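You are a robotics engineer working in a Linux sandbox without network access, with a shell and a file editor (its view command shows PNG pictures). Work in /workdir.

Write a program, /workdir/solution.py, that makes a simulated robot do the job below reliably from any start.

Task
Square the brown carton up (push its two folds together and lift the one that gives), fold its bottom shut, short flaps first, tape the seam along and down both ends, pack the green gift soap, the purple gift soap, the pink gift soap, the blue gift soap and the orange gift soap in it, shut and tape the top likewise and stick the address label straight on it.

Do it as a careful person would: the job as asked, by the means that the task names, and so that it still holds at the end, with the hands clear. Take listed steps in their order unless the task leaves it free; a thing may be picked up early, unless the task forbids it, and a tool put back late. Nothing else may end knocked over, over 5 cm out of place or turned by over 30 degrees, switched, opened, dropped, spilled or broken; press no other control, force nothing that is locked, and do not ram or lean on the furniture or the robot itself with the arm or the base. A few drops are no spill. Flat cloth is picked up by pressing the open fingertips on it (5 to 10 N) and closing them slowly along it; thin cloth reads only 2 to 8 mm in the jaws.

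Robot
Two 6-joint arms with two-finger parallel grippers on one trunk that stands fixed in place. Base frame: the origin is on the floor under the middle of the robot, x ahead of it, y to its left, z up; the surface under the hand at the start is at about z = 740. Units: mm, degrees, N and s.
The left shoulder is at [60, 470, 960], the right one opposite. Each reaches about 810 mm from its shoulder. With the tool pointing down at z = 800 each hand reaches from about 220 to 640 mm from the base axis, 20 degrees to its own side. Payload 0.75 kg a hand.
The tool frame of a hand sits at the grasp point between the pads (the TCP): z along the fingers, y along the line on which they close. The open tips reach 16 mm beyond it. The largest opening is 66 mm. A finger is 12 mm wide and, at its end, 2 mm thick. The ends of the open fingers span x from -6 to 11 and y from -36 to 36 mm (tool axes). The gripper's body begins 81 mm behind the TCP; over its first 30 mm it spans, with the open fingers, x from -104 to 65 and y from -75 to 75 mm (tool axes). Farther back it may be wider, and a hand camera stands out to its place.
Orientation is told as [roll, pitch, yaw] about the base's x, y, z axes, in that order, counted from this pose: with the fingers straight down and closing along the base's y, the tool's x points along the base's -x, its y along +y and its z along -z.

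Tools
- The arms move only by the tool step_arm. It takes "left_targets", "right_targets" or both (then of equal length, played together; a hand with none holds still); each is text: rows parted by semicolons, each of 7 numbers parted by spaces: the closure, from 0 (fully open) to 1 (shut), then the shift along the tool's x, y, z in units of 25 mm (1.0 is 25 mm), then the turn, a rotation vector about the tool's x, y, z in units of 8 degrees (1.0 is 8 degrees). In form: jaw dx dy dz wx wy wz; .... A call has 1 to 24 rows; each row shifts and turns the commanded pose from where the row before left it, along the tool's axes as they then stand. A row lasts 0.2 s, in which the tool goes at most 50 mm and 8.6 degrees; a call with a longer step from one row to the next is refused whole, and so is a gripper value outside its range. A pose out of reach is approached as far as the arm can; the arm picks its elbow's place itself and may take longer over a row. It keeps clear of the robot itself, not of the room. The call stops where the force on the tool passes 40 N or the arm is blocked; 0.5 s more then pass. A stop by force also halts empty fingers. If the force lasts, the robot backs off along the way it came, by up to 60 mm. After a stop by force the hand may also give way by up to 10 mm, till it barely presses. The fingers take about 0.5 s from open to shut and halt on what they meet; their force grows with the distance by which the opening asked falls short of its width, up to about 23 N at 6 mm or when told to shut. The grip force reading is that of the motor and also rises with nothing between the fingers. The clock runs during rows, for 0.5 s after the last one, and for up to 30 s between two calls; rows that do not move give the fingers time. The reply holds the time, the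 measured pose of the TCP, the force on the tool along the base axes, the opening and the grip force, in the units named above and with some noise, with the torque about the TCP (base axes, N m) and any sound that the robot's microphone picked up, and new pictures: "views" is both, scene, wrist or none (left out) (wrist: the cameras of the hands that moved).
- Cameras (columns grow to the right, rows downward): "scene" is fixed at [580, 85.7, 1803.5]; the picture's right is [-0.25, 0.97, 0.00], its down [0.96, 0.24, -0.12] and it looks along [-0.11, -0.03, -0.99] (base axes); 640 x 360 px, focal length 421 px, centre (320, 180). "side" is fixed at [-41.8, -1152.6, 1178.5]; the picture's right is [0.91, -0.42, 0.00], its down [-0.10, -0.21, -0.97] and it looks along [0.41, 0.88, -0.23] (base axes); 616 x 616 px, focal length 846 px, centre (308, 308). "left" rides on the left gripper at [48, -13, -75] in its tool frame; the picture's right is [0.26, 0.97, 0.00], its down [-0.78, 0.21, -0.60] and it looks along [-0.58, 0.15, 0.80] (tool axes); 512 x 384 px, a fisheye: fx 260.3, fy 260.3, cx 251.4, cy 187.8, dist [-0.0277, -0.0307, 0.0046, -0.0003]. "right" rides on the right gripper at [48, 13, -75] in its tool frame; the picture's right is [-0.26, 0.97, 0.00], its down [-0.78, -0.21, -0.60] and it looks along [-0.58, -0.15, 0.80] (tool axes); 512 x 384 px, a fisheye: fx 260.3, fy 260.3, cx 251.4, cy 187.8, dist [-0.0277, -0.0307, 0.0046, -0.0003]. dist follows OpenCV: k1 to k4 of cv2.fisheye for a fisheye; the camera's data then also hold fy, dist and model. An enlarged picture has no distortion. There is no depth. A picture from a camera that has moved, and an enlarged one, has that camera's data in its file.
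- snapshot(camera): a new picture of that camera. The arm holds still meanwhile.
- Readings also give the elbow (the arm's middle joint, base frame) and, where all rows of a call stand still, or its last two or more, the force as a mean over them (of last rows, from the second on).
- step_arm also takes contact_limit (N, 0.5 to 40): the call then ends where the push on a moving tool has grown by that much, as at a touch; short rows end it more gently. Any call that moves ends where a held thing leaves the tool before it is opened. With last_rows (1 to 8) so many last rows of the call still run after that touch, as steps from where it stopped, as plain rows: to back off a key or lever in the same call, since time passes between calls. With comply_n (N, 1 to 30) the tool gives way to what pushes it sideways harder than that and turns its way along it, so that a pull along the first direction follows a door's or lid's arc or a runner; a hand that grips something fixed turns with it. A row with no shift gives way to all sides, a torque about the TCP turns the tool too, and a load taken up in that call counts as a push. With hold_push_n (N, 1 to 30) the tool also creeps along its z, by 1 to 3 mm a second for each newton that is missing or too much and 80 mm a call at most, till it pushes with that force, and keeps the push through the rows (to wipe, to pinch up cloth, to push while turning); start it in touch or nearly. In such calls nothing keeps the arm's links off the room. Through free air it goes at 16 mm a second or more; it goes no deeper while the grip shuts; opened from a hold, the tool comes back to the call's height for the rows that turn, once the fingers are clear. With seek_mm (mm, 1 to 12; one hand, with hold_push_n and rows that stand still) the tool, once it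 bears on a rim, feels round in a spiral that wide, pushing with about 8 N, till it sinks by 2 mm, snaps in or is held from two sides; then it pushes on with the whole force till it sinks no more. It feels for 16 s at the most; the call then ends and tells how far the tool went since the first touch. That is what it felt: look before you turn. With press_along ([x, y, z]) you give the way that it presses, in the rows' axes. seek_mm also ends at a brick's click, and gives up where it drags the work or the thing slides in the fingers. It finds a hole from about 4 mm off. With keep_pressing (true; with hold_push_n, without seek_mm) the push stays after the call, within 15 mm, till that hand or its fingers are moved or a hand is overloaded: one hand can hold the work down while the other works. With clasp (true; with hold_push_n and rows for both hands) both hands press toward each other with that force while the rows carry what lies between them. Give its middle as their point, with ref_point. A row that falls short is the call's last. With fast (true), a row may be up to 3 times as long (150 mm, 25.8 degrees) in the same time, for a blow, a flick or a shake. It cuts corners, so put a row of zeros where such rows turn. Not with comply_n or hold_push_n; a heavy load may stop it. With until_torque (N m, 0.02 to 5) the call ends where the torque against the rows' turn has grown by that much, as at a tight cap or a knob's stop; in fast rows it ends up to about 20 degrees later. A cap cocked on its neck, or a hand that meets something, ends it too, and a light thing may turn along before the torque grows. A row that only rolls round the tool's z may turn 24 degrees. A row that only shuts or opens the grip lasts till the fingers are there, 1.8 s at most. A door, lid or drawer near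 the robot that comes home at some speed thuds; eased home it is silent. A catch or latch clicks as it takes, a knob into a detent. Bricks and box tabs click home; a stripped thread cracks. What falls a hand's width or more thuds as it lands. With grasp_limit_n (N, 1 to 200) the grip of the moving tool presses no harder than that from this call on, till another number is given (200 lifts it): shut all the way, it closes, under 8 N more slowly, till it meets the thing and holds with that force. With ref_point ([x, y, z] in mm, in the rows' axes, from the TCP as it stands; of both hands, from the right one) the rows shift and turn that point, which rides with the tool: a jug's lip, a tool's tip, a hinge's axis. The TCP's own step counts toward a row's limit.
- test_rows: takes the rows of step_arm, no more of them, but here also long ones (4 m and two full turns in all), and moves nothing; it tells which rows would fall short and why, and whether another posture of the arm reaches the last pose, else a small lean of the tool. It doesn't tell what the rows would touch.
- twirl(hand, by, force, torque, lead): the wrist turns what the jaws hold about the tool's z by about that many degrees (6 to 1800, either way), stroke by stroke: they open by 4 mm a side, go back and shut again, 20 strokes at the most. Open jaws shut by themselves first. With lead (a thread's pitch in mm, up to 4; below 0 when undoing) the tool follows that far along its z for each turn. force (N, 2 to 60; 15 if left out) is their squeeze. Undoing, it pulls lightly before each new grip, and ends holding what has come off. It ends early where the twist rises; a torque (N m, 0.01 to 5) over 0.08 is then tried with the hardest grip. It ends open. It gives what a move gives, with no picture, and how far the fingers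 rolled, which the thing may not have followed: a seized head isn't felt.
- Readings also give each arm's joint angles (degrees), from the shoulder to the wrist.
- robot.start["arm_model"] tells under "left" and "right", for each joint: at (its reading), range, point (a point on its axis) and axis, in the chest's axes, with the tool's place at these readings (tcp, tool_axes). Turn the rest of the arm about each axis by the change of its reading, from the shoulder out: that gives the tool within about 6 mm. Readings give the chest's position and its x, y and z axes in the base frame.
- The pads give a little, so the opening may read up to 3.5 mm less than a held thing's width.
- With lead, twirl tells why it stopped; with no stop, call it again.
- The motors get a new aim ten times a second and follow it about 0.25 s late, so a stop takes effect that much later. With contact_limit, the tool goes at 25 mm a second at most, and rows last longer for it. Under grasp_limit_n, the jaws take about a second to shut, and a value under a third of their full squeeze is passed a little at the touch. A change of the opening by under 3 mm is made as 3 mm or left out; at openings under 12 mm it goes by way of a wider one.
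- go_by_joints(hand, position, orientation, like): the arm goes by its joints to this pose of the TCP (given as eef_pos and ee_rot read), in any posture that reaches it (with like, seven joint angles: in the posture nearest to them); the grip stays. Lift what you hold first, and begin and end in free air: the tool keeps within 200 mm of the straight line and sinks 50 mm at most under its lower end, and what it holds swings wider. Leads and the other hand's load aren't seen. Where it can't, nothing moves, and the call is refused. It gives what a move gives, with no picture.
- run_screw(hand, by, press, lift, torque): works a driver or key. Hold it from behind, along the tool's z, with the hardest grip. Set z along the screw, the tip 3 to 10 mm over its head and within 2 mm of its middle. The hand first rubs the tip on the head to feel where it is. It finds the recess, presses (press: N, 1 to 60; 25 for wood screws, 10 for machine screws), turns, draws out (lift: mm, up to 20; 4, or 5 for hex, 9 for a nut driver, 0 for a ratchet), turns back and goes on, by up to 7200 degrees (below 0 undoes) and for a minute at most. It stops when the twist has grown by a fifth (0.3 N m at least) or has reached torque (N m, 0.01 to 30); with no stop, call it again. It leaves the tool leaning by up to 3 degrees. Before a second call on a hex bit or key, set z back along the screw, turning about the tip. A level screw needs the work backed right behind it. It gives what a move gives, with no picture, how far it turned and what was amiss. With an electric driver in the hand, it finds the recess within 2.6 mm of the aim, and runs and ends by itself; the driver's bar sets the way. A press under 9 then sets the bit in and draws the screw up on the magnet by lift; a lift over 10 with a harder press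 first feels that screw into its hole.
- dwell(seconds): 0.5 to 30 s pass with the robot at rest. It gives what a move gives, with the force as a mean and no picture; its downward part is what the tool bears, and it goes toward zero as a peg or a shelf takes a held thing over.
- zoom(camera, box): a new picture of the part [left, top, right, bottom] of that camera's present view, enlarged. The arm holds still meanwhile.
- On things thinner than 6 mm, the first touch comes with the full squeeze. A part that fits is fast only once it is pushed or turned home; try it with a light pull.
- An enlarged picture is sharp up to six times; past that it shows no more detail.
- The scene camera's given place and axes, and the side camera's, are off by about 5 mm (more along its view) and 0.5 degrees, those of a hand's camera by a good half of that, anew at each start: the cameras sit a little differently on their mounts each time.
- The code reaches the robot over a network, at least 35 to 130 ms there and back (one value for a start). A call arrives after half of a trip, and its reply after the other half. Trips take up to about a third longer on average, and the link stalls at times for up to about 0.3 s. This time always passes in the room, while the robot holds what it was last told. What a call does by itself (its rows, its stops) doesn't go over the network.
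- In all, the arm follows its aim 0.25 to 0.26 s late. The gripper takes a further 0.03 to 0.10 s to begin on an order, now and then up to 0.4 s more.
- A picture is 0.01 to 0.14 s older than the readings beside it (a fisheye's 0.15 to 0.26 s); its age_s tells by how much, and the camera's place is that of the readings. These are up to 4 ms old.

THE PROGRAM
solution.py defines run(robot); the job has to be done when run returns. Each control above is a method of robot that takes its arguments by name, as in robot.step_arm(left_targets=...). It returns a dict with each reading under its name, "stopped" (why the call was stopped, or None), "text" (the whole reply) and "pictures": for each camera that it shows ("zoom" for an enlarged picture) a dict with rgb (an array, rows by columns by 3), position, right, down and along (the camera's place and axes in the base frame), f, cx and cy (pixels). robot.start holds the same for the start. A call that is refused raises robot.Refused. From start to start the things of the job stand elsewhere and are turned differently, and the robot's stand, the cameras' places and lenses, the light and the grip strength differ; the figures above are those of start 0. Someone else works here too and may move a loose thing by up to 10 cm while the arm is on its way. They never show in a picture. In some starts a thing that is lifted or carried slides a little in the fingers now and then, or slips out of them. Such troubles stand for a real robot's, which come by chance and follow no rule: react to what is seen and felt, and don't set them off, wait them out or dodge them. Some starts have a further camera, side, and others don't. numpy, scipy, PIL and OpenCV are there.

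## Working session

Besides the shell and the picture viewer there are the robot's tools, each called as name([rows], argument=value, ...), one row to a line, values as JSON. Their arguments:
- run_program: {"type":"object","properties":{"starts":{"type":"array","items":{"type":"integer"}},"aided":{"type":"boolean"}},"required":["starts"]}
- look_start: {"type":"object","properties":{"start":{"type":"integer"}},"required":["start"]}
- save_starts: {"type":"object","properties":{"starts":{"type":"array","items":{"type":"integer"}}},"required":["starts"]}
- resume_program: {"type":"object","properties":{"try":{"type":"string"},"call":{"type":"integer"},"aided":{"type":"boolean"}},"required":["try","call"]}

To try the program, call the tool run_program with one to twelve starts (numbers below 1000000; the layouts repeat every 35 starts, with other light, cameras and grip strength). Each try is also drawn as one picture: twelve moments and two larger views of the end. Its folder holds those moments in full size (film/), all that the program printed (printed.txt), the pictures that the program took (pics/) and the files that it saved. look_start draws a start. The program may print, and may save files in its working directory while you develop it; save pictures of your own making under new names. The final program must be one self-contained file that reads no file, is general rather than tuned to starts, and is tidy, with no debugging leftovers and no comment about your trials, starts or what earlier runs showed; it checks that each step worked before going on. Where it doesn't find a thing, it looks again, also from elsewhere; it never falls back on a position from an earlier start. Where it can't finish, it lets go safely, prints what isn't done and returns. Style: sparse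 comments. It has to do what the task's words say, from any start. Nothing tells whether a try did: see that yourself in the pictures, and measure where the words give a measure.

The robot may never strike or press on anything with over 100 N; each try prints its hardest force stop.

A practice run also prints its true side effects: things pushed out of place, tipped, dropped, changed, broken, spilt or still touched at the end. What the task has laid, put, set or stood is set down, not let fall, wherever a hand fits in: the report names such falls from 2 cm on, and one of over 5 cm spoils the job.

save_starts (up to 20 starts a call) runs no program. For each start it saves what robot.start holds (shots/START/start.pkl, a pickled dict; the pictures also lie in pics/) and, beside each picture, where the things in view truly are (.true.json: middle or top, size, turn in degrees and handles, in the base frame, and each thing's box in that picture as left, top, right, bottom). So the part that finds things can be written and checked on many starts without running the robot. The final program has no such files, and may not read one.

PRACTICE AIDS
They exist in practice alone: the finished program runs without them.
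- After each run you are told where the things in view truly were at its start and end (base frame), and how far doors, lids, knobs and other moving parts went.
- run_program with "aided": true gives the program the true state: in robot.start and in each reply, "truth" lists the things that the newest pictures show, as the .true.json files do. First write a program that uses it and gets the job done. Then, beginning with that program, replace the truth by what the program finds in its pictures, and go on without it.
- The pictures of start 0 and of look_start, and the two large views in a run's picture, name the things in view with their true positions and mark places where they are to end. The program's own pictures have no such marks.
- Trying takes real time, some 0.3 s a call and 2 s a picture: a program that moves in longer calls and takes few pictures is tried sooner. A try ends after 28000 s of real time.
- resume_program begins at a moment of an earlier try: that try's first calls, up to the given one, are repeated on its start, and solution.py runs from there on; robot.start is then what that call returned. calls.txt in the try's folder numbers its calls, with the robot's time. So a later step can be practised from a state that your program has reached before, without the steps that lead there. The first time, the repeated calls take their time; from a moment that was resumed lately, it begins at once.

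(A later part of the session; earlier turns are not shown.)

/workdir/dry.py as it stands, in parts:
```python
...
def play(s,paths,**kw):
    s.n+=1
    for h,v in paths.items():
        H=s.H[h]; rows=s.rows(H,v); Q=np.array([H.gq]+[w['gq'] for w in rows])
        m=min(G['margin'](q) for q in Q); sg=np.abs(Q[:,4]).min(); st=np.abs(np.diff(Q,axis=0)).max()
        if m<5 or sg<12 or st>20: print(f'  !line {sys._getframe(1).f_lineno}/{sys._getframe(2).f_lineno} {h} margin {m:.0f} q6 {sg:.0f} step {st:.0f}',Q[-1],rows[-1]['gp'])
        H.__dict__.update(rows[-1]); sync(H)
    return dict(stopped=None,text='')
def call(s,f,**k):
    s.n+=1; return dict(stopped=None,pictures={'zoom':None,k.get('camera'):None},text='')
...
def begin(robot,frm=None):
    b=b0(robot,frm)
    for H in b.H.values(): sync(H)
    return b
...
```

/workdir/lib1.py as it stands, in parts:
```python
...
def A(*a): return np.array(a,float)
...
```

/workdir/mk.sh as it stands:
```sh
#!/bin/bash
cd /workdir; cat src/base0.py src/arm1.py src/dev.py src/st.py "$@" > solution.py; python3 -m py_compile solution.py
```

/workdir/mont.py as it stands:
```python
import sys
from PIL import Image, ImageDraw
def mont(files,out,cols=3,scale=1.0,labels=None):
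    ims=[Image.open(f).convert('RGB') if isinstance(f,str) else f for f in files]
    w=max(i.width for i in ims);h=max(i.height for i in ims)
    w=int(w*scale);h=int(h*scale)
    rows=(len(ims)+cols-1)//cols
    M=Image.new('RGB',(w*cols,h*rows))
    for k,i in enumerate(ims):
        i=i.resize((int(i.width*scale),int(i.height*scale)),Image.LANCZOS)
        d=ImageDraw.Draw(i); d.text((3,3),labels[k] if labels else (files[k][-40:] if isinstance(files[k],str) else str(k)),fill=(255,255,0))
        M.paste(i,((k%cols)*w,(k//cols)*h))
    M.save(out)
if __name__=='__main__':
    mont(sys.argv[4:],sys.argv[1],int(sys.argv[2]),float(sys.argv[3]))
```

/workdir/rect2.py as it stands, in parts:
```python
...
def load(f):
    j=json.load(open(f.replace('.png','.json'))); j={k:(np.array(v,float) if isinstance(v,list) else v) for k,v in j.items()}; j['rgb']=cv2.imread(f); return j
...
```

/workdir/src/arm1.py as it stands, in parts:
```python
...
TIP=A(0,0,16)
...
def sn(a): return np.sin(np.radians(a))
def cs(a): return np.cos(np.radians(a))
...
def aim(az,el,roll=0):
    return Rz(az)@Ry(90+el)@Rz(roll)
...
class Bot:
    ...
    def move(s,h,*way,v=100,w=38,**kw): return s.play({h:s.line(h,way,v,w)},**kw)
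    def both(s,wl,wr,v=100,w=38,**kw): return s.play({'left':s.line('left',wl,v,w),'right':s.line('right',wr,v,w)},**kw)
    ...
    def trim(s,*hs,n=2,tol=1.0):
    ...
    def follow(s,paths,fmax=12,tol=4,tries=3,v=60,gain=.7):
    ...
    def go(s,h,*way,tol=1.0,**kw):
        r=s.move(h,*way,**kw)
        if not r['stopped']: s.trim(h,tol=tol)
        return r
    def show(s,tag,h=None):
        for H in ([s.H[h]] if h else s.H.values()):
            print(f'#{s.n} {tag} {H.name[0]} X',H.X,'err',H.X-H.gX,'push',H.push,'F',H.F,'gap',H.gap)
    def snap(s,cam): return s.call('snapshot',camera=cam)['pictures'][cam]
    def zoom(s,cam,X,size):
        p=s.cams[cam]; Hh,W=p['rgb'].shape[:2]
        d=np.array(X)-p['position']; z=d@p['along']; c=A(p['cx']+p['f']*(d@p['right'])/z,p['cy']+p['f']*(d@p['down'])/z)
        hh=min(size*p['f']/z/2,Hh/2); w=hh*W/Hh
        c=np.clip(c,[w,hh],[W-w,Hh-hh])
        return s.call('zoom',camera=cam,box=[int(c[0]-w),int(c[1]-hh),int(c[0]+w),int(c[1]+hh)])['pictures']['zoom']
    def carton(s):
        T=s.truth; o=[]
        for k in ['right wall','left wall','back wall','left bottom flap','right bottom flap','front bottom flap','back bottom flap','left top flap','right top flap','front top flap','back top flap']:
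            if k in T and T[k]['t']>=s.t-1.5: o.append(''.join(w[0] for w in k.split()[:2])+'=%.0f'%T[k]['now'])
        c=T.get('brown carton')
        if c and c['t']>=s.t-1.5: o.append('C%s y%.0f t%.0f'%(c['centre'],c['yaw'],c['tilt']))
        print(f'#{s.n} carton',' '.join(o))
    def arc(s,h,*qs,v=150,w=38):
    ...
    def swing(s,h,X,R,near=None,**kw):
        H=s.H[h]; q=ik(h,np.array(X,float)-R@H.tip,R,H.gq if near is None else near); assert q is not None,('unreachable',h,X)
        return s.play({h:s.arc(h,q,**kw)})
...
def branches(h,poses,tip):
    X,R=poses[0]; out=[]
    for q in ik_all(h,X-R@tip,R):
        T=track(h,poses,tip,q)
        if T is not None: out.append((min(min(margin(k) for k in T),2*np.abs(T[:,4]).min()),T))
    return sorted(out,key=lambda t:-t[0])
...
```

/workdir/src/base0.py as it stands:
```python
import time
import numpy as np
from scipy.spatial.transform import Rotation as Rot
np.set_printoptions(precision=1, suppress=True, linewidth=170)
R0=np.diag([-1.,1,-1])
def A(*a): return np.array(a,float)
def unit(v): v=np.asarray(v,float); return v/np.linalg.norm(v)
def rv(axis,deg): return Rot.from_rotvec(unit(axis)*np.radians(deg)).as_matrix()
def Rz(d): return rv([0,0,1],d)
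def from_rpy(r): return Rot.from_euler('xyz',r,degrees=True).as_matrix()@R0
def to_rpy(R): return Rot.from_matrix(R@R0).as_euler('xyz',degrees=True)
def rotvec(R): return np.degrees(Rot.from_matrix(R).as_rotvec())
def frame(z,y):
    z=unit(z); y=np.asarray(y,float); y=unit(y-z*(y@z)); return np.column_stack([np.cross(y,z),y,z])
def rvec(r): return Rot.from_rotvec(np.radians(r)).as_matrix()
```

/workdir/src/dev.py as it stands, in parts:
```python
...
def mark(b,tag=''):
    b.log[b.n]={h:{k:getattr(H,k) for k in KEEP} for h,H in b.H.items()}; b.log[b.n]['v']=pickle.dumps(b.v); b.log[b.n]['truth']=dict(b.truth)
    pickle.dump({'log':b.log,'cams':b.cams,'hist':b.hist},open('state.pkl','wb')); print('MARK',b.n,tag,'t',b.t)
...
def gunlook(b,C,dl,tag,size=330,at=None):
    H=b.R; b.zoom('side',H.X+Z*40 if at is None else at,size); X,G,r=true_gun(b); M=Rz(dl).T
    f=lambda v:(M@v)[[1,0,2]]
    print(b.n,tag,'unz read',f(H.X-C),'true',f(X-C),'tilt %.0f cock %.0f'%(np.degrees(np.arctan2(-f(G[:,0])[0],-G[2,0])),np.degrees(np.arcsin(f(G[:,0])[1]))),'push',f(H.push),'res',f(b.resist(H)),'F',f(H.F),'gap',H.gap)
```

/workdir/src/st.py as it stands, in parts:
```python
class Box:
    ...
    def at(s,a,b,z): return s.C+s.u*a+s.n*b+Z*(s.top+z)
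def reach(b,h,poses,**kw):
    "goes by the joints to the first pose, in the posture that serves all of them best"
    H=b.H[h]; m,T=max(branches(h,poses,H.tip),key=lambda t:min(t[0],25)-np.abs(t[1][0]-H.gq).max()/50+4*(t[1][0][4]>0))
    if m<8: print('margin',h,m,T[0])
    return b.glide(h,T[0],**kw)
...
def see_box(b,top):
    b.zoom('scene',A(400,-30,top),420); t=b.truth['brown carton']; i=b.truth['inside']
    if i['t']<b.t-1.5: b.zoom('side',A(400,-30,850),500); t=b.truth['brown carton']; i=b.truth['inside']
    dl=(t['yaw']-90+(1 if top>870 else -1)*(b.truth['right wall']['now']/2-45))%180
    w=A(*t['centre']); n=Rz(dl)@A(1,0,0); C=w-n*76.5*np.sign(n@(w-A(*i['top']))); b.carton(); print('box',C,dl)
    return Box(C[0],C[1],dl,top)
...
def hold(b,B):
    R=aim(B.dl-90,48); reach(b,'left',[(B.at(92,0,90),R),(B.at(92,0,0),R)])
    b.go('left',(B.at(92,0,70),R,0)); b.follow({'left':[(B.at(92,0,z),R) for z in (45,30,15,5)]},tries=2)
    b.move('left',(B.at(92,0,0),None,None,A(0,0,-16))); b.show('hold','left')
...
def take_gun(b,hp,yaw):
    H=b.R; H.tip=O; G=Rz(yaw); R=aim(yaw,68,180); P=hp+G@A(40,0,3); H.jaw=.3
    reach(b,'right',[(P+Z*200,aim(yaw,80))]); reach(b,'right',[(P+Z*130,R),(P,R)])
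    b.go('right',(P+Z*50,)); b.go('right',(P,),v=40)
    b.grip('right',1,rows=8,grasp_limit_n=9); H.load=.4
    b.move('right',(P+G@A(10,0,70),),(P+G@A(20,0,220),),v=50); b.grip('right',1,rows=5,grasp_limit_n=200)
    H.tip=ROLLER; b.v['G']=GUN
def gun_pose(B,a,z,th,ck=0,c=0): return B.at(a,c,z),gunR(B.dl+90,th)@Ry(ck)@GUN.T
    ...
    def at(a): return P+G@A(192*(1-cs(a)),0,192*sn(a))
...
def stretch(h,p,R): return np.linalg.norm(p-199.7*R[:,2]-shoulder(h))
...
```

```bash
cd /workdir && cat src/st.py; echo ------; cat src/e2.py
```

```text
class Box:
    def __init__(s,x,y,dl,top):
        s.C=A(x,y,0); s.dl=dl; s.top=top; s.n=Rz(dl)@A(1,0,0); s.u=Rz(dl)@A(0,1,0)
    def at(s,a,b,z): return s.C+s.u*a+s.n*b+Z*(s.top+z)
def reach(b,h,poses,**kw):
    "goes by the joints to the first pose, in the posture that serves all of them best"
    H=b.H[h]; m,T=max(branches(h,poses,H.tip),key=lambda t:min(t[0],25)-np.abs(t[1][0]-H.gq).max()/50+4*(t[1][0][4]>0))
    if m<8: print('margin',h,m,T[0])
    return b.glide(h,T[0],**kw)
def arrive(b,h,poses,lift=24,**kw):
    "like reach, but comes down on the first pose from above, by the shoulder"
    H=b.H[h]; m,T=max(branches(h,poses,H.tip),key=lambda t:min(t[0],25)-np.abs(t[1][0]-H.gq).max()/50)
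    if m<8: print('margin',h,m,T[0])
    return b.glide(h,T[0]-A(0,lift,0,0,0,0),T[0],**kw)
def leave(b,*hs,lift=24): return b.play({h:b.arc(h,b.H[h].gq-A(0,lift,0,0,0,0)) for h in hs})
def see_box(b,top):
    b.zoom('scene',A(400,-30,top),420); t=b.truth['brown carton']; i=b.truth['inside']
    if i['t']<b.t-1.5: b.zoom('side',A(400,-30,850),500); t=b.truth['brown carton']; i=b.truth['inside']
    dl=(t['yaw']-90+(1 if top>870 else -1)*(b.truth['right wall']['now']/2-45))%180
    w=A(*t['centre']); n=Rz(dl)@A(1,0,0); C=w-n*76.5*np.sign(n@(w-A(*i['top']))); b.carton(); print('box',C,dl)
    return Box(C[0],C[1],dl,top)
def short_flaps(b,B):
    def pose(h,a,off=3):
        s=-SIDE[h]; inw=-s*B.u; l=np.interp(a,[40,100,150],[52,44,40])
        ln,lo=(15,np.interp(a,[0,80,150],[3,8,0])) if h=='right' else (10,np.interp(a,[0,90,150],[25,20,2]))
        return B.at(s*111,20,-6)+l*(inw*sn(a)+Z*cs(a))+off*(-inw*cs(a)+Z*sn(a)),frame(-Z+tn(ln)*B.n+tn(lo)*inw,B.u)
    for h in SIDE:
        H=b.H[h]; H.tip=TIP; H.jaw=1; X,R=pose(h,0,30)
        reach(b,h,[(X-B.n*70*(h=='right')+Z*45-B.u*20*SIDE[h],R)]+[pose(h,a) for a in (0,60,150)]); b.go(h,(X,))
    b.follow({h:[pose(h,a) for a in np.linspace(0,150,11)] for h in SIDE},tol=5)
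    b.call('dwell',seconds=6)
    b.both(*[[pose(h,a)+(None,O) for a in (140,120,100,80,60)] for h in SIDE])
    b.both([(b.L.gX+Z*80+B.u*40,)],[(b.R.gX+Z*75-B.u*15-B.n*20,aim(B.dl,62))])
def long_flaps(b,B):
    def pose(h,a,off=3):
        s=-SIDE[h]; inw=-s*B.n; l=np.interp(a,[30,85],[58,48])
        return B.at(20,s*77,-2)+l*(inw*sn(a)+Z*cs(a))+off*(-inw*cs(a)+Z*sn(a)),aim(B.dl+(30 if h=='right' else 225),38)
    for h in SIDE:
        X,R=pose(h,0,25 if B.top>870 else 42); reach(b,h,[(X+Z*70-SIDE[h]*(B.n+B.u)*20,R),(X,R),pose(h,85)]); b.go(h,(X,))
    b.follow({h:[pose(h,a) for a in np.linspace(-5,85,9)[1:]] for h in SIDE},tol=5)
    b.call('dwell',seconds=5)
    b.both(*[[pose(h,a)+(None,O) for a in (80,60,40)] for h in SIDE])
    b.both([(b.L.gX+Z*50+B.u*30,)],[(b.R.gX+Z*40-B.n*60-B.u*60,)])
def hold(b,B):
    R=aim(B.dl-90,48); reach(b,'left',[(B.at(92,0,90),R),(B.at(92,0,0),R)])
    b.go('left',(B.at(92,0,70),R,0)); b.follow({'left':[(B.at(92,0,z),R) for z in (45,30,15,5)]},tries=2)
    b.move('left',(B.at(92,0,0),None,None,A(0,0,-16))); b.show('hold','left')
GUN=np.column_stack([A(sn(35),0,cs(35)),A(0,-1,0),A(cs(35),0,-sn(35))]); ROLLER=A(118,28,162)
def take_gun(b,hp,yaw):
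    H=b.R; H.tip=O; G=Rz(yaw); R=aim(yaw,68,180); P=hp+G@A(40,0,3); H.jaw=.3
    reach(b,'right',[(P+Z*200,aim(yaw,80))]); reach(b,'right',[(P+Z*130,R),(P,R)])
    b.go('right',(P+Z*50,)); b.go('right',(P,),v=40)
    b.grip('right',1,rows=8,grasp_limit_n=9); H.load=.4
    b.move('right',(P+G@A(10,0,70),),(P+G@A(20,0,220),),v=50); b.grip('right',1,rows=5,grasp_limit_n=200)
    H.tip=ROLLER; b.v['G']=GUN
def gun_pose(B,a,z,th,ck=0,c=0): return B.at(a,c,z),gunR(B.dl+90,th)@Ry(ck)@GUN.T
def put_gun(b,hp,yaw):
    H=b.R; H.tip=O; G=Rz(yaw); R=aim(yaw,72,180); P=hp+G@A(40,0,3)
    m,T=branches('right',[(P+Z*220,R),(P,R)],O)[0]
    b.glide('right',A(10,0,90,0,60,-60),T[0])
    def at(a): return P+G@A(192*(1-cs(a)),0,192*sn(a))
    b.go('right',(at(37)+Z*25,)); b.move('right',(at(37),),(at(33),),v=30)
    b.grip('right',1,rows=3,grasp_limit_n=9); H.load=.2
    b.move('right',*[(at(a),) for a in (26,18,9,0)],v=30)
    H.load=0; b.grip('right',.3,rows=4,grasp_limit_n=200); b.move('right',(P-R[:,2]*60+Z*30,),(P+Z*200,aim(yaw,80,180)))
def clasp_pose(c,dl,roll,back=0,el=13):
    "the right hand's open tips steer the carton by a long wall; the left hand's tip is the counter-point"
    n=Rz(dl)@A(1,0,0); az=np.degrees(np.arctan2(*(c-shoulder('left'))[1::-1]))
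    return (c+n*(77+back),aim(dl+180+np.clip(wrap(az-dl-180),-25,25),el)),(c-n*(79+back),rv(n,roll)@aim(dl,el))
def carry(b,c0,dl0,c1,dl1,r0=0,r1=0):
    def pose(t,up=0,back=0):
        c=c0+(c1-c0)*t
        if r0!=r1: c[2]=740+(c0[2]-740)*cs(90*t)+(c1[2]-740)*sn(90*t)+up
        return clasp_pose(c,dl0+(dl1-dl0)*t,r0+(r1-r0)*t,back),Rz(dl0+(dl1-dl0)*t)@A(7,0,0)
    way=[pose(0)]+[pose(t,22) for t in np.linspace(0,1,10)]+[pose(1,-2)]
    b.both(*[[p] for p in pose(0,0,12)[0]]); b.trim(*SIDE)
    b.both(*[[way[0][0][i]+(None,way[0][1]*(2*i-1))] for i in (0,1)],v=25)
    b.play({h:b.line(h,[p[i]+(None,F*(2*i-1)) for p,F in way[1:]],n=2) for i,h in enumerate(SIDE)}); b.grip('right',0,rows=1); b.show('carried')
    b.both(*[[pose(1,-2,3)[0][i]+(None,O),pose(1,0,30)[0][i]] for i in (0,1)],v=50)
def take_up(b,c,dl,c1,dl1):
    for i,h in enumerate(SIDE):
        H=b.H[h]; H.tip=TIP; H.jaw=1-i; arrive(b,h,[clasp_pose(c,dl,0,50)[i],clasp_pose(c,dl,0)[i]]+[clasp_pose(c1,dl1,r)[i] for r in (0,-90,0,90)],lift=30)
def flip(b,B,P):
    c=B.at(0,0,-48); m=A(P[0]-24,P[1],853); take_up(b,c,B.dl,m,90)
    carry(b,c,B.dl,m,90,0,-90); b.zoom('side',m,600); b.carton(); mark(b)
    m=m+A(24,0,0)
    b.both(*[[clasp_pose(m,90,r,30)[i] for r in (0,90)] for i in (0,1)])
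    carry(b,m,90,A(*P,812),90,90,0); b.zoom('side',m,600)
    b.both(*[[p] for p in clasp_pose(A(*P,830),90,0,60)]); leave(b,*SIDE,lift=40)
SLOTS=[(-52,20,0),(52,20,0),(0,0,0),(-50,18,30),(50,18,30)]
def stretch(h,p,R): return np.linalg.norm(p-199.7*R[:,2]-shoulder(h))
def pack(b,B,c,yaw,slot):
    H=b.L; H.tip=O; a,lean,z=slot; P=A(c[0],c[1],777); out=unit((P-shoulder('left'))*[1,1,0])
    def cost(o): R=aim(o[0],o[1])@rv([1,0,0],o[2]); return 10*max(stretch('left',P,R)-562,0)+75-o[1]+2*abs(o[2])-5*R[:,2]@out+3*R[1,2]*5
    az,el,sd=min([(k,e,s) for k in (yaw,yaw+180) for e in (75,68,62,56) for s in (0,8,-8,15,-15,22,-22)],key=cost); R=aim(az,el)@rv([1,0,0],sd); print(az,el,sd)
    Q=B.at(a,-22,0); Q[2]=748+z+29*cs(lean)+25*sn(lean)+5+39*sn(75-el); RQ=lambda e:rv(B.n,lean*np.sign(a))@aim(B.dl+180,e)
    far=max(stretch('left',P,R)-500,0); over=(P+Z*100-out*far*.4,R); high=(P+Z*175-out*far*.8,R)
    way=[high,(Q+Z*(955-Q[2]),RQ(60)),(Q+Z*(892-Q[2]),RQ(73)),(Q+Z*30,RQ(75))]
    H.jaw=0; reach(b,'left',[over,(P,R)]+way,v=220)
    b.go('left',(P+Z*35,)); b.go('left',(P,),v=50); b.grip('left',1,rows=6,grasp_limit_n=12); H.load=.11; b.show('grip','left')
    b.move('left',(P+Z*45,),*way[:2],v=150); b.trim('left'); b.move('left',*way[2:]); b.move('left',(Q,),v=50); b.show('in','left'); b.zoom('scene',B.at(0,0,40),300)
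    b.grip('left',.11,rows=3); H.load=0; b.move('left',(Q-H.gR[:,2]*20,),*way[2:0:-1]); b.carton()
def splay(b,B):
    def pose(h,t,l=44):
        s=-SIDE[h]; M=rv(B.u,s*np.interp(t,[0,1,2,3],[0,62,-20,10] if h=='left' else [0,58,30,30]))
        return B.at(45,s*76.5,-2)+M@Z*l,M@aim(B.dl-90,86)
    for h in SIDE:
        H=b.H[h]; H.tip=O; H.jaw=.3; arrive(b,h,[pose(h,0,115)]+[pose(h,t) for t in (0,.5,1,1.5,2)],lift=10)
    b.trim(*SIDE); b.both(*[[pose(h,0)] for h in SIDE]); b.trim(*SIDE)
    b.play({h:[pose(h,0)+(1,O)]*4 for h in SIDE},grasp_limit_n=200); b.show('grip')
    b.play({h:b.line(h,[pose(h,t) for t in np.linspace(0,1,9)[1:]],n=2) for h in SIDE}); b.call('dwell',seconds=2); b.zoom('side',B.at(0,0,40),500); b.carton(); b.show('out')
    b.play({h:b.line(h,[pose(h,t) for t in np.linspace(1,2,10)[1:]],n=2) for h in SIDE}); b.call('dwell',seconds=2); b.zoom('side',B.at(0,0,40),500); b.carton(); b.play({h:b.line(h,[pose(h,t) for t in (2.3,2.6,3)],n=2) for h in SIDE})
    b.play({h:[pose(h,3)+(.45,O)]*3 for h in SIDE}); b.both(*[[pose(h,3,115)] for h in SIDE]); leave(b,*SIDE,lift=15)
def drag(b,B,T):
    H=b.L; H.tip=O; H.jaw=.35
    def pose(t,z=36):
        dl=B.dl+(T.dl-B.dl)*t; return B.at(111.5,0,z)*(1-t)+T.at(111.5,0,z)*t,aim(dl+180,80)
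    way=[pose(t) for t in np.linspace(0,1,7)]
    arrive(b,'left',[pose(0,110)]+way,lift=10); b.trim('left'); b.go('left',way[0]); b.grip('left',1,rows=4,grasp_limit_n=200); b.show('grip','left')
    b.move('left',*way[1:],v=50,w=15); b.follow({'left':way[-1:]},tol=2.5); b.show('dragged','left')
    b.move('left',(None,None,.35,O)); b.grip('left',.35,rows=2); b.move('left',pose(1,110)); leave(b,'left',lift=25)
def top_flaps(b,B):
    def pose(h,a,c=None,roll=0):
        s=-SIDE[h]; inw=-s*B.u; l=np.interp(a,[40,98],[48,58 if h=='right' else 38]); off=np.interp(a,[-20,0,90],[25,8,2])
        X=B.at(s*111.5,0,-6)+l*(inw*sn(max(a,0))+Z*cs(max(a,0)))+off*(-inw*cs(a)+Z*sn(a))
        if h=='right': return X+B.n*(25 if c is None else c),frame(-Z+tn(15)*B.n+tn(np.interp(a,[0,80],[3,8]))*inw,B.u)
        return X+B.n*(44 if c is None else c),aim(B.dl-90,40,roll)
    b.R.tip=TIP; b.R.jaw=1; b.L.tip=A(0,-33,16); b.L.jaw=0
    for h in SIDE:
        X,R=pose(h,-20); reach(b,h,[(X+Z*70-B.n*70*(h=='right'),R)]+[pose(h,a) for a in (0,50,98)]+[pose(h,98,-30,40)]); b.go(h,(X,))
    look=lambda t:(b.zoom('scene',B.at(0,0,20),300),b.carton(),b.show(t,'left'),mark(b))
    b.follow({h:[pose(h,a) for a in np.linspace(0,98,7)] for h in SIDE},tol=5); look('short')
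    b.move('right',pose('right',93)+(None,O),pose('right',93,-20),pose('right',102,-20)+(None,A(0,0,-15)))
    b.follow({'left':[pose('left',95,c,r) for c,r in ((46,25),(46,50),(40,65),(25,65),(10,65),(-3,65))]},tol=6,tries=2); look('tipped'); b.L.tip=A(0,33,16)
    def over(a):
        h=62*cs(a); roll=np.degrees(np.arcsin(min((h+2)/50.6,.9)))
        return B.at(74-42*sn(roll),74-62*sn(a),h),aim(B.dl-90,40,roll)
    for aa in ((50,60,70),(80,89)):
        b.follow({'left':[over(a) for a in aa]},tol=6,tries=2); look('tipped')
    b.move('right',(b.R.gX+Z*20,None,None,O),(b.R.gX+Z*100,)); b.call('dwell',seconds=3); look('down')
    b.move('left',over(70)+(None,O),over(50),(over(50)[0]+Z*50+B.n*30+B.u*30,)); look('free')
------
def run(robot):
    b=begin(robot,('080_start20',443)); B=Box(418,26,90,835)
    splay(b,B); B=see_box(b,835); mark(b); drag(b,B,Box(405,-70,52,835)); B=see_box(b,835); b.v['B']=(*B.C[:2],B.dl,B.top); mark(b)
    top_flaps(b,B)
```

```bash
cd /workdir && cat last.sh side.sh dry.py; for r in 065 069 070 071 072 073; do echo "=== $r"; ls -d runs/${r}_*; sed -n '/^def run/,$p' runs/${r}_*/solution.py; done
```

```text
#!/bin/bash
# last.sh cols scale [n] [rundir]: montage of the last n pictures of the newest run
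cd /workdir; d=${4:-$(ls -d runs/* | tail -1)}
f=$(ls $d/pics/*.png | grep -v '/000_' | tail -${3:-4})
python3 mont.py v/a.png $1 $2 $f; echo $d $(echo $f | wc -w)
#!/bin/bash
# side.sh cols scale n : montage of the last n square (side cam) zooms
cd /workdir; d=${4:-$(ls -d runs/* | tail -1)}
f=$(python3 -c "
import glob,sys
from PIL import Image
f=[x for x in sorted(glob.glob('$d/pics/*.png'),key=lambda s:int(s.split('/')[-1].split('_')[0])) if '/000_' not in x and len(set(Image.open(x).size))==1]
print(' '.join(f[-$3:]))")
python3 mont.py v/a.png $1 $2 $f
"kinematic dry run of solution.py: catches unreachable poses and big joint steps"
import runpy,os,pickle,sys,numpy as np
os.makedirs('/tmp/dry',exist_ok=True); os.chdir('/tmp/dry')
M=runpy.run_path('/workdir/solution.py'); G=M['run'].__globals__; Bot=G['Bot']
class Fake:
    start=pickle.load(open('/workdir/shots/20/start.pkl','rb'))
def sync(H): H.p,H.R,H.q=H.gp,H.gR,H.gq
def play(s,paths,**kw):
    s.n+=1
    for h,v in paths.items():
        H=s.H[h]; rows=s.rows(H,v); Q=np.array([H.gq]+[w['gq'] for w in rows])
        m=min(G['margin'](q) for q in Q); sg=np.abs(Q[:,4]).min(); st=np.abs(np.diff(Q,axis=0)).max()
        if m<5 or sg<12 or st>20: print(f'  !line {sys._getframe(1).f_lineno}/{sys._getframe(2).f_lineno} {h} margin {m:.0f} q6 {sg:.0f} step {st:.0f}',Q[-1],rows[-1]['gp'])
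        H.__dict__.update(rows[-1]); sync(H)
    return dict(stopped=None,text='')
def call(s,f,**k):
    s.n+=1; return dict(stopped=None,pictures={'zoom':None,k.get('camera'):None},text='')
def jump(s,h,X,R,q=None):
    H=s.H[h]; p=np.array(X,float)-R@H.tip; q=G['ik'](h,p,R) if q is None else q
    assert q is not None; H.cp,H.cR,H.gp,H.gR,H.gq=p,R,p,R,q; sync(H)
Bot.play=play; Bot.call=call; Bot.jump=jump; Bot.show=lambda *a,**k:None; Bot.carton=lambda *a:None
b0=G['begin']
def begin(robot,frm=None):
    b=b0(robot,frm)
    for H in b.H.values(): sync(H)
    return b
G['begin']=begin; G['mark']=lambda *a:None; G['see_box']=lambda b,top:G['Box'](*eval(os.environ.get('BOX','392,-85,57')),top); G['true_gun']=lambda b:(b.R.X,b.R.R@b.v['G'],np.zeros(3)); G['gunlook']=lambda *a,**k:None
M['run'](Fake()); print('dry ok')
=== 065
runs/065_start20
def run(robot):
    b=begin(robot,('039_start20',163)); H=b.R
    C=A(392,-85,740)
    R=aim(20,0,-90); P0=A(408,55,896); P1=A(478,-45,990)
    def pose(t):
        f=np.radians(90*t); P=P0+(P1-P0)*t; P[2]=max(765+218*np.sin(f)+157*np.cos(f),P[2]); return (P,Ry(90*t)@R)
    poses=[pose(t) for t in np.linspace(0,1,13)]
    b.move('right',(P0+[0,0,30],)); b.move('right',*poses[1:])
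    C0=A(404,-28,740); R1=poses[-1][1]
    turn=[(C0+(C-C0)*t+Rz(-126*t)@(P1-C0),Rz(-126*t)@R1) for t in np.linspace(0,1,13)]
    b.move('right',*turn[1:]); b.trim('right')
    b.move('right',(H.gX+[0,0,-20],),v=20); b.grip('right',.4); H.load=0; b.move('right',(H.gX-H.gR[:,2]*70,)); 
    b.swing('right',A(400,-280,1030),aim(20,70))
    B=see_box(b,909); mark(b)
    short_flaps(b,B); B=see_box(b,909); mark(b)
    long_flaps(b,B); B=see_box(b,909); mark(b)
    hold(b,B); B=see_box(b,909); b.v['B']=(*B.C[:2],B.dl,B.top); mark(b)
    take_gun(b,A(364,-334,778),1); mark(b)
    S=[gun_pose(B,-160,60,-20,8),gun_pose(B,-126,-45,-40,8),gun_pose(B,0,13,0,8),gun_pose(B,126,-45,52,8)]
    m,T=branches('right',S,H.tip)[0]; print(m,T)
    way=b.arc('right',A(10,0,90,0,60,-60),T[0]); print(np.array([np.r_[w[0],w[0]-w[1]@H.tip] for w in way[::5]]))
    b.play({'right':way}); b.trim('right'); gunlook(b,B.C+Z*B.top,B.dl,'upright',500); mark(b)
=== 069
runs/069_start20
def run(robot):
    b=begin(robot,('065_start20',270)); H=b.R; B=Box(*b.v['B']); u,n=B.u,B.n; ck=12
    d=A(0,0,-16)-u*5+n*2
    def look(tag,size=300,cam=False):
        gunlook(b,B.at(0,0,0),B.dl,tag,size); print('   wd %.0f'%wd(H),H.q)
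        if cam: b.snap('right')
    def P(a,z,th,F=O): X,R=gun_pose(B,a,z,th,ck); return X-d,R,None,F
    b.go('right',P(-145,-30,-35),P(-145,-52,-45)); look('near',cam=True)
    b.move('right',P(-128,-52,-45,u*4),v=20); look('wall'); mark(b)
    for z in (-35,-20,-8): b.move('right',P(-126,z,-45,u*4),v=20); print(b.n,z)
    look('-8')
    b.move('right',P(-124,6,-42,u*4),P(-116,16,-36,u*3),P(-104,16,-30,u*2),v=20); look('edge',cam=True); mark(b)
    d=A(0,0,-10)-u*3+n*2
    b.move('right',P(-98,12,-28,-Z*5),v=20); look('top')
    b.move('right',P(-40,12,-12,-Z*7),v=30); look('top')
    b.move('right',P(35,12,0,-Z*7),v=30); look('top',400,True); b.zoom('scene',B.at(0,0,0),250); b.carton(); mark(b)
=== 070
runs/070_start20
def run(robot):
    b=begin(robot,('069_start20',292)); H=b.R; L=b.L; B=Box(*b.v['B']); u,n=B.u,B.n; ck=12
    d=A(0,0,-10)-u*3+n*2
    def look(tag,size=300,cam=False):
        gunlook(b,B.at(0,0,0),B.dl,tag,size); print('   wd %.0f'%wd(H),H.q)
        if cam: b.snap('left')
    def P(a,z,th,F=O): X,R=gun_pose(B,a,z,th,ck); return X-d,R,None,F
    b.move('left',(L.gX,None,None,O)); b.move('left',(B.at(105,20,35),))
    R=aim(B.dl+215,48); b.go('left',(B.at(70,70,35),R,1),(B.at(10,58,20),)); b.move('left',(B.at(10,58,0),None,None,-Z*14),v=30); b.show('hold','left'); look('moved',400,True); b.carton(); mark(b)
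    b.move('right',P(100,12,25,-Z*7),v=30); look('top')
    d=A(0,0,-14)+u*3+n*2
    b.move('right',P(116,11,35,-Z*5),P(123,3,45,-Z*2-u*3),P(125,-10,52,-u*4),v=20); look('edge'); mark(b)
    b.move('right',P(125,-30,55,-u*4),v=20); look('wall')
    b.move('right',P(125,-50,55,-u*4),v=20); look('wall',cam=True); mark(b); b.carton()
=== 071
runs/071_start20
def run(robot):
    b=begin(robot,('070_start20',300)); H=b.R; L=b.L; B=Box(*b.v['B']); u,n=B.u,B.n; ck=12
    d=A(0,0,-10)-u*3+n*8
    def look(tag,size=300,cam=False):
        gunlook(b,B.at(0,0,0),B.dl,tag,size); print('   wd %.0f'%wd(H),H.q)
        if cam: b.snap('left')
    def P(a,z,th,F=O): X,R=gun_pose(B,a,z,th,ck); return X-d,R,None,F
    b.move('right',P(95,12,28,-Z*7),v=30)
    b.move('right',P(115,14,38,-Z*3),P(134,10,45),P(134,-8,52),v=20); look('over'); mark(b)
    b.move('right',P(125,-8,52,-u*4),v=20); look('edge'); mark(b)
    b.move('right',P(125,-30,55,-u*4),v=20); look('wall')
    b.move('right',P(125,-50,55,-u*4),v=20); look('wall'); mark(b); b.carton()
=== 072
runs/072_start20
def run(robot):
    b=begin(robot,('071_start20',303)); H=b.R; L=b.L; B=Box(*b.v['B']); u,n=B.u,B.n; ck=12
    d=A(0,0,2)+u*0+n*14
    def look(tag,size=260,cam=False):
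        gunlook(b,B.at(0,0,0),B.dl,tag,size,B.at(125,0,-10)); print('   wd %.0f'%wd(H),H.q)
        if cam: b.snap('left')
    def P(a,z,th,F=O): X,R=gun_pose(B,a,z,th,ck); return X-d,R,None,F
    b.move('right',P(134,-16,55),v=20); look('low')
    b.move('right',P(125,-16,55,-u*4),v=20); look('edge'); mark(b)
    b.move('right',P(125,-35,55,-u*4),v=20); look('wall')
    b.move('right',P(125,-55,55,-u*4),v=20); look('wall'); mark(b)
    for th in (45,35,25,15):
        r=b.move('right',P(125,-55,th,-u*4),v=20,w=15); look(th); print(r['text'][-100:].replace('\n','|') if th==45 else ''); mark(b)
=== 073
runs/073_start20
def run(robot):
    b=begin(robot,('072_start20',313)); H=b.R; L=b.L; B=Box(*b.v['B']); u,n=B.u,B.n
    b.move('right',(H.gX+u*25,None,None,O),v=30); b.move('right',(H.gX+Z*130,))
    b.both([(L.gX+Z*40,None,None,O),(L.gX+Z*90+u*60+n*40,)],[gun_pose(B,0,90,0,12)]); mark(b)
    put_gun(b,A(364,-334,778),1); b.zoom('scene',A(420,-340,770),350); print(b.truth['red tape gun']); mark(b)
    b.swing('left',B.at(230,0,0),aim(B.dl-90,35)); b.snap('left')
    reach(b,'right',[(B.at(-200,-60,90),aim(B.dl+20,60))]); b.snap('right'); b.zoom('scene',B.at(0,0,0),300); mark(b)
```

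```bash
cd /workdir && for r in 033 035 039; do echo "=== $r"; ls -d runs/${r}_*; sed -n '/^def run/,$p' runs/${r}_*/solution.py; done; cat runs/092_start20/printed.txt; nproc; free -g
```

```text
=== 033
runs/033_start20
def run(robot):
    b=begin(robot,('032_start20',68)); b.R.rest()
    C=A(470,65,740)
    def look(tag):
        b.zoom('side',C+[-30,-50,90],480); b.carton(); b.show(tag)
    b.move('right',(b.R.gX+[0,0,1],)) if 0 else 0
    RR=frame(aim(88,60)[:,2],A(0,0,1)); d=A(0,1,0); K=A(412,-183,740)
    b.jump('right',K+[0,-15,130],RR); print(b.R.q)
    b.go('right',(K-d*15+[0,0,20],),v=60); b.go('right',(K-d*15+[0,0,4.5],),v=15); b.show('dn','right')
    b.move('left',(A(374,43,742.5),None,None,[0,0,-10]),v=15); b.show('down','left')
    p0=K+[0,0,4.5]
    b.move('right',(p0,),(None,None,None,[0,3,0]),v=15); b.show('in','right'); mark(b)
    p0=b.R.X.copy()
    def arc(t): return (p0+A(0,150*(np.cos(np.radians(2))-np.cos(np.radians(t))),150*(np.sin(np.radians(t))-np.sin(np.radians(2)))),)
    t0=2
    for t1 in (10,25,45,60,75,90):
        b.move('right',*[arc(t) for t in np.linspace(t0,t1,5)[1:]],v=30); t0=t1
        look(t1); mark(b)
=== 035
runs/035_start20
def run(robot):
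    b=begin(robot,('034_start20',125))
    C=A(470,65,740)
    def look(tag):
        b.zoom('side',C+[-30,-20,90],480); b.carton()
    Aa=A(412,-35,743.5)
    def arc(t,r=138): t=np.radians(t); return (Aa+A(0,-r*np.cos(t)-4*np.sin(t),r*np.sin(t)-4*np.cos(t)),)
    t0=85
    for t1 in (65,45,25,145,100,70,40,160,110,80,50):
        b.move('right',*[arc(t,138) for t in np.linspace(t0,t1,12)[1:]],v=80); t0=t1
        b.grip('right',0,rows=5); look(t1); mark(b,t1)
=== 039
runs/039_start20
def run(robot):
    b=begin(robot,('035_start20',146)); H=b.R
    C=A(470,65,740)
    def look(tag):
        b.zoom('side',C+[-50,-20,130],560); b.carton(); b.show(tag,'right')
    b.move('left',(b.L.gX+[-30,0,25],None,None,[0,0,0])); b.move('left',(A(300,330,950),))
    b.move('right',(H.gX+[-20,-40,130],),(A(330,-230,1000),)); look('away')
    H.tip=A(0,0,0)
    R=aim(20,0,-90); P0=A(408,55,896); P1=A(345,-40,972); d=R[:,2]
    poses=[(P0+(P1-P0)*t+[0,0,50*np.sin(np.pi*t)],Ry(90*t)@R) for t in np.linspace(0,1,13)]
    m,T=branches('right',[(P0-d*60,R)]+poses,H.tip)[0]; print(m,T[0],T[-1])
    S=A(340,-100,1000)
    b.jump('right',S,R,ik('right',S,R,T[0])); b.grip('right',.3); look('jumped')
    b.go('right',(P0-d*70+[0,0,80],),(P0-d*70,)); look('before'); mark(b); b.go('right',(P0,),v=60); look('at')
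    b.grip('right',1,rows=5); H.load=.09; look('shut'); mark(b)
    if H.gap<1: return
    b.move('right',(P0+[-15,0,25],)); look('lift')
    b.move('right',*poses[2:7]); look('half')
    b.move('right',*poses[7:]); look('up'); mark(b)
    b.move('right',(P1+[0,0,-14],),v=20); look('down'); mark(b)
#453 grip l X [370.3 100.1 874.3] err [-2.7 -2.4 -2.7] push [0. 0. 0.] F [ 1.2 -2.   3.6] gap 2.5
#453 grip r X [372.8 -50.8 876.8] err [-0.2 -0.3 -0.2] push [0. 0. 0.] F [-4.2 -6.5  2.6] gap 3.6
#456 carton lw=88 bw=92 lb=90 fb=90 bb=90 lt=0 ft=-58 bt=-55 C[421.0, 98.0, 788.0] y-2 t90
#456 out l X [359.2 136.5 847.2] err [-13.8  -4.8  -6.5] push [0. 0. 0.] F [-0.3 -2.9  1.6] gap 3.2
#456 out r X [381.3 -91.4 860.2] err [ 8.3 -3.6  3.9] push [0. 0. 0.] F [ 2.2 -0.1  8.1] gap 3.1
#459 carton lw=88 bw=92 lb=90 fb=90 bb=90 lt=0 ft=16 bt=-30 C[418.0, 100.0, 787.0] y-2 t90
#464 carton lw=88 bw=92 lb=90 bb=90 lt=0 rt=1 ft=-4 bt=-29 C[417.0, 100.0, 787.0] y-2 t90
box [415.9  23.5 787. ] 89.2
MARK 464  t 669.9
#472 grip l X [304.9  24.5 870.1] err [ 0.5 -0.6 -0.9] push [0. 0. 0.] F [-5.3 10.2  0.8] gap 2.5
#476 dragged l X [315.9  -3.2 869.2] err [-1.2 -1.8 -1.8] push [-2.6  1.6  3.8] F [-2.9  5.7 -0.4] gap 2.5
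#481 carton rw=88 lw=88 bw=92 bb=90 lt=1 rt=1 ft=-4 bt=-29 C[448.0, -8.0, 787.0] y-39 t90
box [401.1 -68.4 787. ] 52.150000000000006
MARK 481  t 693.7
#510 carton rw=88 lw=88 bw=92 rb=90 fb=90 lt=105 rt=104 ft=-4 C[448.0, -9.0, 787.0] y-39 t90
#510 short l X [369.   11.4 823.1] err [-0.9 -0.1 -2.6] push [ 3.9 -6.8 -7.6] F [ 4.  -4.4  3.4] gap 65.5
MARK 510  t 726.3
#521 carton rw=88 lw=88 bw=92 rb=90 lt=96 rt=106 ft=35 bt=-29 C[448.0, -9.0, 787.0] y-39 t90
#521 tipped l X [349.1 -22.8 828.5] err [7.5 3.2 0.9] push [ -0.8 -13.1  -5.7] F [ 1.7 16.3  5.6] gap 65.8
MARK 521  t 738.6
#527 carton rw=88 lw=88 bw=92 rb=90 lt=89 rt=106 ft=62 bt=-29 C[446.0, -9.0, 787.0] y-39 t90
#527 tipped l X [368.  -24.  860.1] err [ 0.5 -1.7  3.9] push [ 2.1 -4.4 -9.8] F [-0.6  8.6  9.4] gap 65.9
MARK 527  t 743.5
#532 carton rw=88 lw=88 bw=92 rb=90 lt=90 rt=106 ft=90 bt=-29 C[446.0, -9.0, 787.0] y-39 t90
#532 tipped l X [347.  -18.9 837.9] err [-5.  -3.8  1.8] push [  2.9  -4.9 -13.2] F [-0.3 -0.4 10.1] gap 65.7
MARK 532  t 747.4
#535 carton lw=88 bw=92 lb=90 bb=90 lt=90 rt=90 ft=90 bt=-29 C[446.0, -9.0, 787.0] y-39 t90
#535 down l X [347.  -18.7 838. ] err [-5.  -3.6  1.9] push [  2.9  -4.9 -13.2] F [ 0.4  0.4 11.9] gap 65.7
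MARK 535  t 753.5
#537 carton rw=88 lw=88 bw=92 lb=90 lt=88 rt=82 ft=35 bt=-29 C[447.0, -9.0, 787.0] y-39 t90
#537 free l X [378.5  18.1 923.9] err [-2.5 -0.6 -1. ] push [0. 0. 0.] F [  4.3 -12.9  -6.1] gap 65.7
MARK 537  t 756.8
2
               total        used        free      shared  buff/cache   available
Mem:               3           0           3           0           0           3
Swap:              0           0           0
```

```bash
cd /workdir && python3 - <<'E'
s=open('src/st.py').read()
a=s.index("    b.move('right',(b.R.gX+Z*20,None,None,O),(b.R.gX+Z*100,)); b.call('dwell',seconds=3); look('down')")
s=s[:a]+'''    b.move('right',(b.R.gX+Z*20,None,None,O),(b.R.gX+Z*100,))
def last_flap(b,B):
    def pose(a,off=3):
        l=np.interp(a,[30,85],[58,48])
        return B.at(20,-77,-2)+l*(B.n*sn(a)+Z*cs(a))+off*(-B.n*cs(a)+Z*sn(a)),aim(B.dl+30,38)
    H=b.L; X=H.gX-H.gR[:,1]*33; H.tip=TIP
    b.play({'left':[(X+(B.at(36,40,1)-X)*t,H.gR,t,-Z*10) for t in np.linspace(0,1,7)[1:]]}); b.show('closed','left')
    X,R=pose(-32,20); b.move('right',(X+Z*90,)); reach(b,'right',[(X+Z*70-B.u*20,R),(X,R),pose(85)]); b.go('right',(X,))
    b.follow({'right':[pose(a) for a in np.linspace(-30,86,9)]},tol=5); b.call('dwell',seconds=5); b.zoom('side',B.at(0,0,20),400); b.carton(); mark(b)
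    b.both([(B.at(36,45,30),None,None,O),(B.at(50,60,70),)],[pose(a)+(None,O) for a in (80,60,40)])
    b.both([(b.L.gX+Z*30+B.u*30,)],[(b.R.gX+Z*40-B.n*60-B.u*60,)])
def tape(b,B,ck=12):
    H=b.R; u,n=B.u,B.n
    def P(a,z,th,F=O):
        d=np.array([np.interp(th,[-45,0,55],k) for k in ([-5,-1,0],[3,8,14],[-17,-6,3])]); X,R=gun_pose(B,a-d[0],z-d[2],th,ck,-d[1]); return X,R,None,F
    def look(tag,size=300): gunlook(b,B.at(0,0,0),B.dl,tag,size); print('   wd %.0f'%stretch('right',H.p,H.R),H.q); mark(b)
    S=[P(-160,60,-20),P(-128,-52,-45),P(0,12,0),P(125,-55,55)]
    m,T=branches('right',[p[:2] for p in S],H.tip)[0]; print(m,T)
    b.play({'right':b.arc('right',A(10,0,90,0,60,-60),T[0])}); b.trim('right'); b.snap('left'); look('upright',500)
    b.go('right',P(-145,-20,-35),P(-145,-52,-45)); look('near')
    b.move('right',P(-128,-52,-45,u*4),v=20); look('wall')
    b.move('right',P(-126,-8,-45,u*4),P(-124,6,-42,u*4),P(-116,16,-36,u*3),P(-104,16,-30,u*2),v=20); b.snap('left'); look('edge')
    b.move('right',P(-98,12,-28,-Z*5),P(-40,12,-12,-Z*7),P(35,12,0,-Z*7),v=30); look('top')
    b.move('left',(b.L.gX,None,None,O),(B.at(105,20,35),))
    b.go('left',(B.at(70,70,35),aim(B.dl+215,48),1),(B.at(10,58,20),)); b.move('left',(B.at(10,58,0),None,None,-Z*14),v=30)
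    b.move('right',P(95,12,28,-Z*7),v=30); b.move('right',P(115,14,38,-Z*3),P(134,10,45),P(134,-16,55),v=20); look('low')
    b.move('right',P(125,-16,55,-u*4),P(125,-55,55,-u*4),v=20); look('wall')
    b.move('right',P(125,-55,42,-u*4),v=20,w=15); look('cut')
    b.move('right',(H.gX+u*25,None,None,O),v=30); b.move('right',(H.gX+Z*130,))
    b.both([(b.L.gX+Z*40,None,None,O),(b.L.gX+Z*90+u*60+n*40,)],[gun_pose(B,0,90,0,12)]); mark(b)
'''
open('src/st.py','w').write(s)
E
cat > src/e2.py <<'E'
def run(robot):
    b=begin(robot,('092_start20',535)); B=Box(*b.v['B'])
    last_flap(b,B); b.zoom('side',B.at(0,0,20),400); b.carton(); mark(b)
    hold(b,B); B=see_box(b,835); b.v['B']=(*B.C[:2],B.dl,B.top); mark(b)
    b.zoom('scene',A(420,-340,770),350); g=b.truth['red tape gun']; print(g)
    take_gun(b,A(*g['handles'][0]),g['yaw']); mark(b)
    tape(b,B)
E
./mk.sh src/e2.py; BOX=400,-68,52 python3 dry.py; rm -f v/a.png; python3 - <<'E'
import pickle
S=pickle.load(open('/workdir/runs/092_start20/state.pkl','rb'))
print(S['log'][535]['truth']['red tape gun'])
E
```

```text
{'name': 'red tape gun', 'centre': [463.0, -313.0, 778.0], 'size': [307.0, 125.0, 58.0], 'yaw': 3.0, 'tilt': 0, 'foot_top_z': [749.0, 807.0], 'handles': [[370.0, -336.0, 778.0]], 't': 531.5}
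26.767606732622106 [[  8.6  20.9  71.   46.9  66.9 -45.5]
 [  2.4  43.2  70.7  65.4  73.  -54.6]
 [ 43.9  -2.4 107.2  12.2  29.1 -16.2]
 [ 99.8  39.3  83.7 -72.7  73.8  56.6]]
   wd 526 [  8.6  20.9  71.   46.9  66.9 -45.5]
   wd 539 [  1.2  45.9  65.6  64.5  75.  -52.8]
   wd 526 [  2.4  43.2  70.7  65.4  73.  -54.6]
   wd 493 [  9.3  22.2  82.5  56.5  63.5 -51. ]
   wd 403 [ 49.9  -3.  107.8   3.3  28.2  -4.4]
  !line 149/185 left margin 30 q6 9 step 49 [ 42.3  40.3  76.4  47.5  44.5 -80.1] [428.4  -5.4 866.9]
   wd 500 [100.5  36.6  80.2 -70.8  76.3  50.8]
   wd 489 [ 99.8  39.3  83.7 -72.7  73.8  56.6]
   wd 458 [ 95.   27.6  93.1 -68.9  63.2  60.5]
dry ok
{'name': 'red tape gun', 'centre': [463.0, -313.0, 778.0], 'size': [307.0, 125.0, 58.0], 'yaw': 3.0, 'tilt': 0, 'foot_top_z': [749.0, 807.0], 'handles': [[370.0, -336.0, 778.0]], 't': 531.5}
```

```bash
cd /workdir && python3 - <<'E'
s=open('src/st.py').read()
s=s.replace("b.go('left',(B.at(70,70,35),aim(B.dl+215,48),1),(B.at(10,58,20),));","b.L.jaw=1; b.swing('left',B.at(50,70,40),aim(B.dl+215,48)); b.go('left',(B.at(10,58,20),));")
open('src/st.py','w').write(s)
E
./mk.sh src/e2.py; BOX=400,-68,52 python3 dry.py | grep -v wd; rm -f v/a.png
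```

```text
{'name': 'red tape gun', 'centre': [463.0, -313.0, 778.0], 'size': [307.0, 125.0, 58.0], 'yaw': 3.0, 'tilt': 0, 'foot_top_z': [749.0, 807.0], 'handles': [[370.0, -336.0, 778.0]], 't': 531.5}
26.767606732622106 [[  8.6  20.9  71.   46.9  66.9 -45.5]
 [  2.4  43.2  70.7  65.4  73.  -54.6]
 [ 43.9  -2.4 107.2  12.2  29.1 -16.2]
 [ 99.8  39.3  83.7 -72.7  73.8  56.6]]
  !line 228/446 left margin 39 q6 3 step 7 [  41.2   31.3   88.6 -129.7  -43.1   95.4] [404.3  28.6 886.9]
dry ok
```

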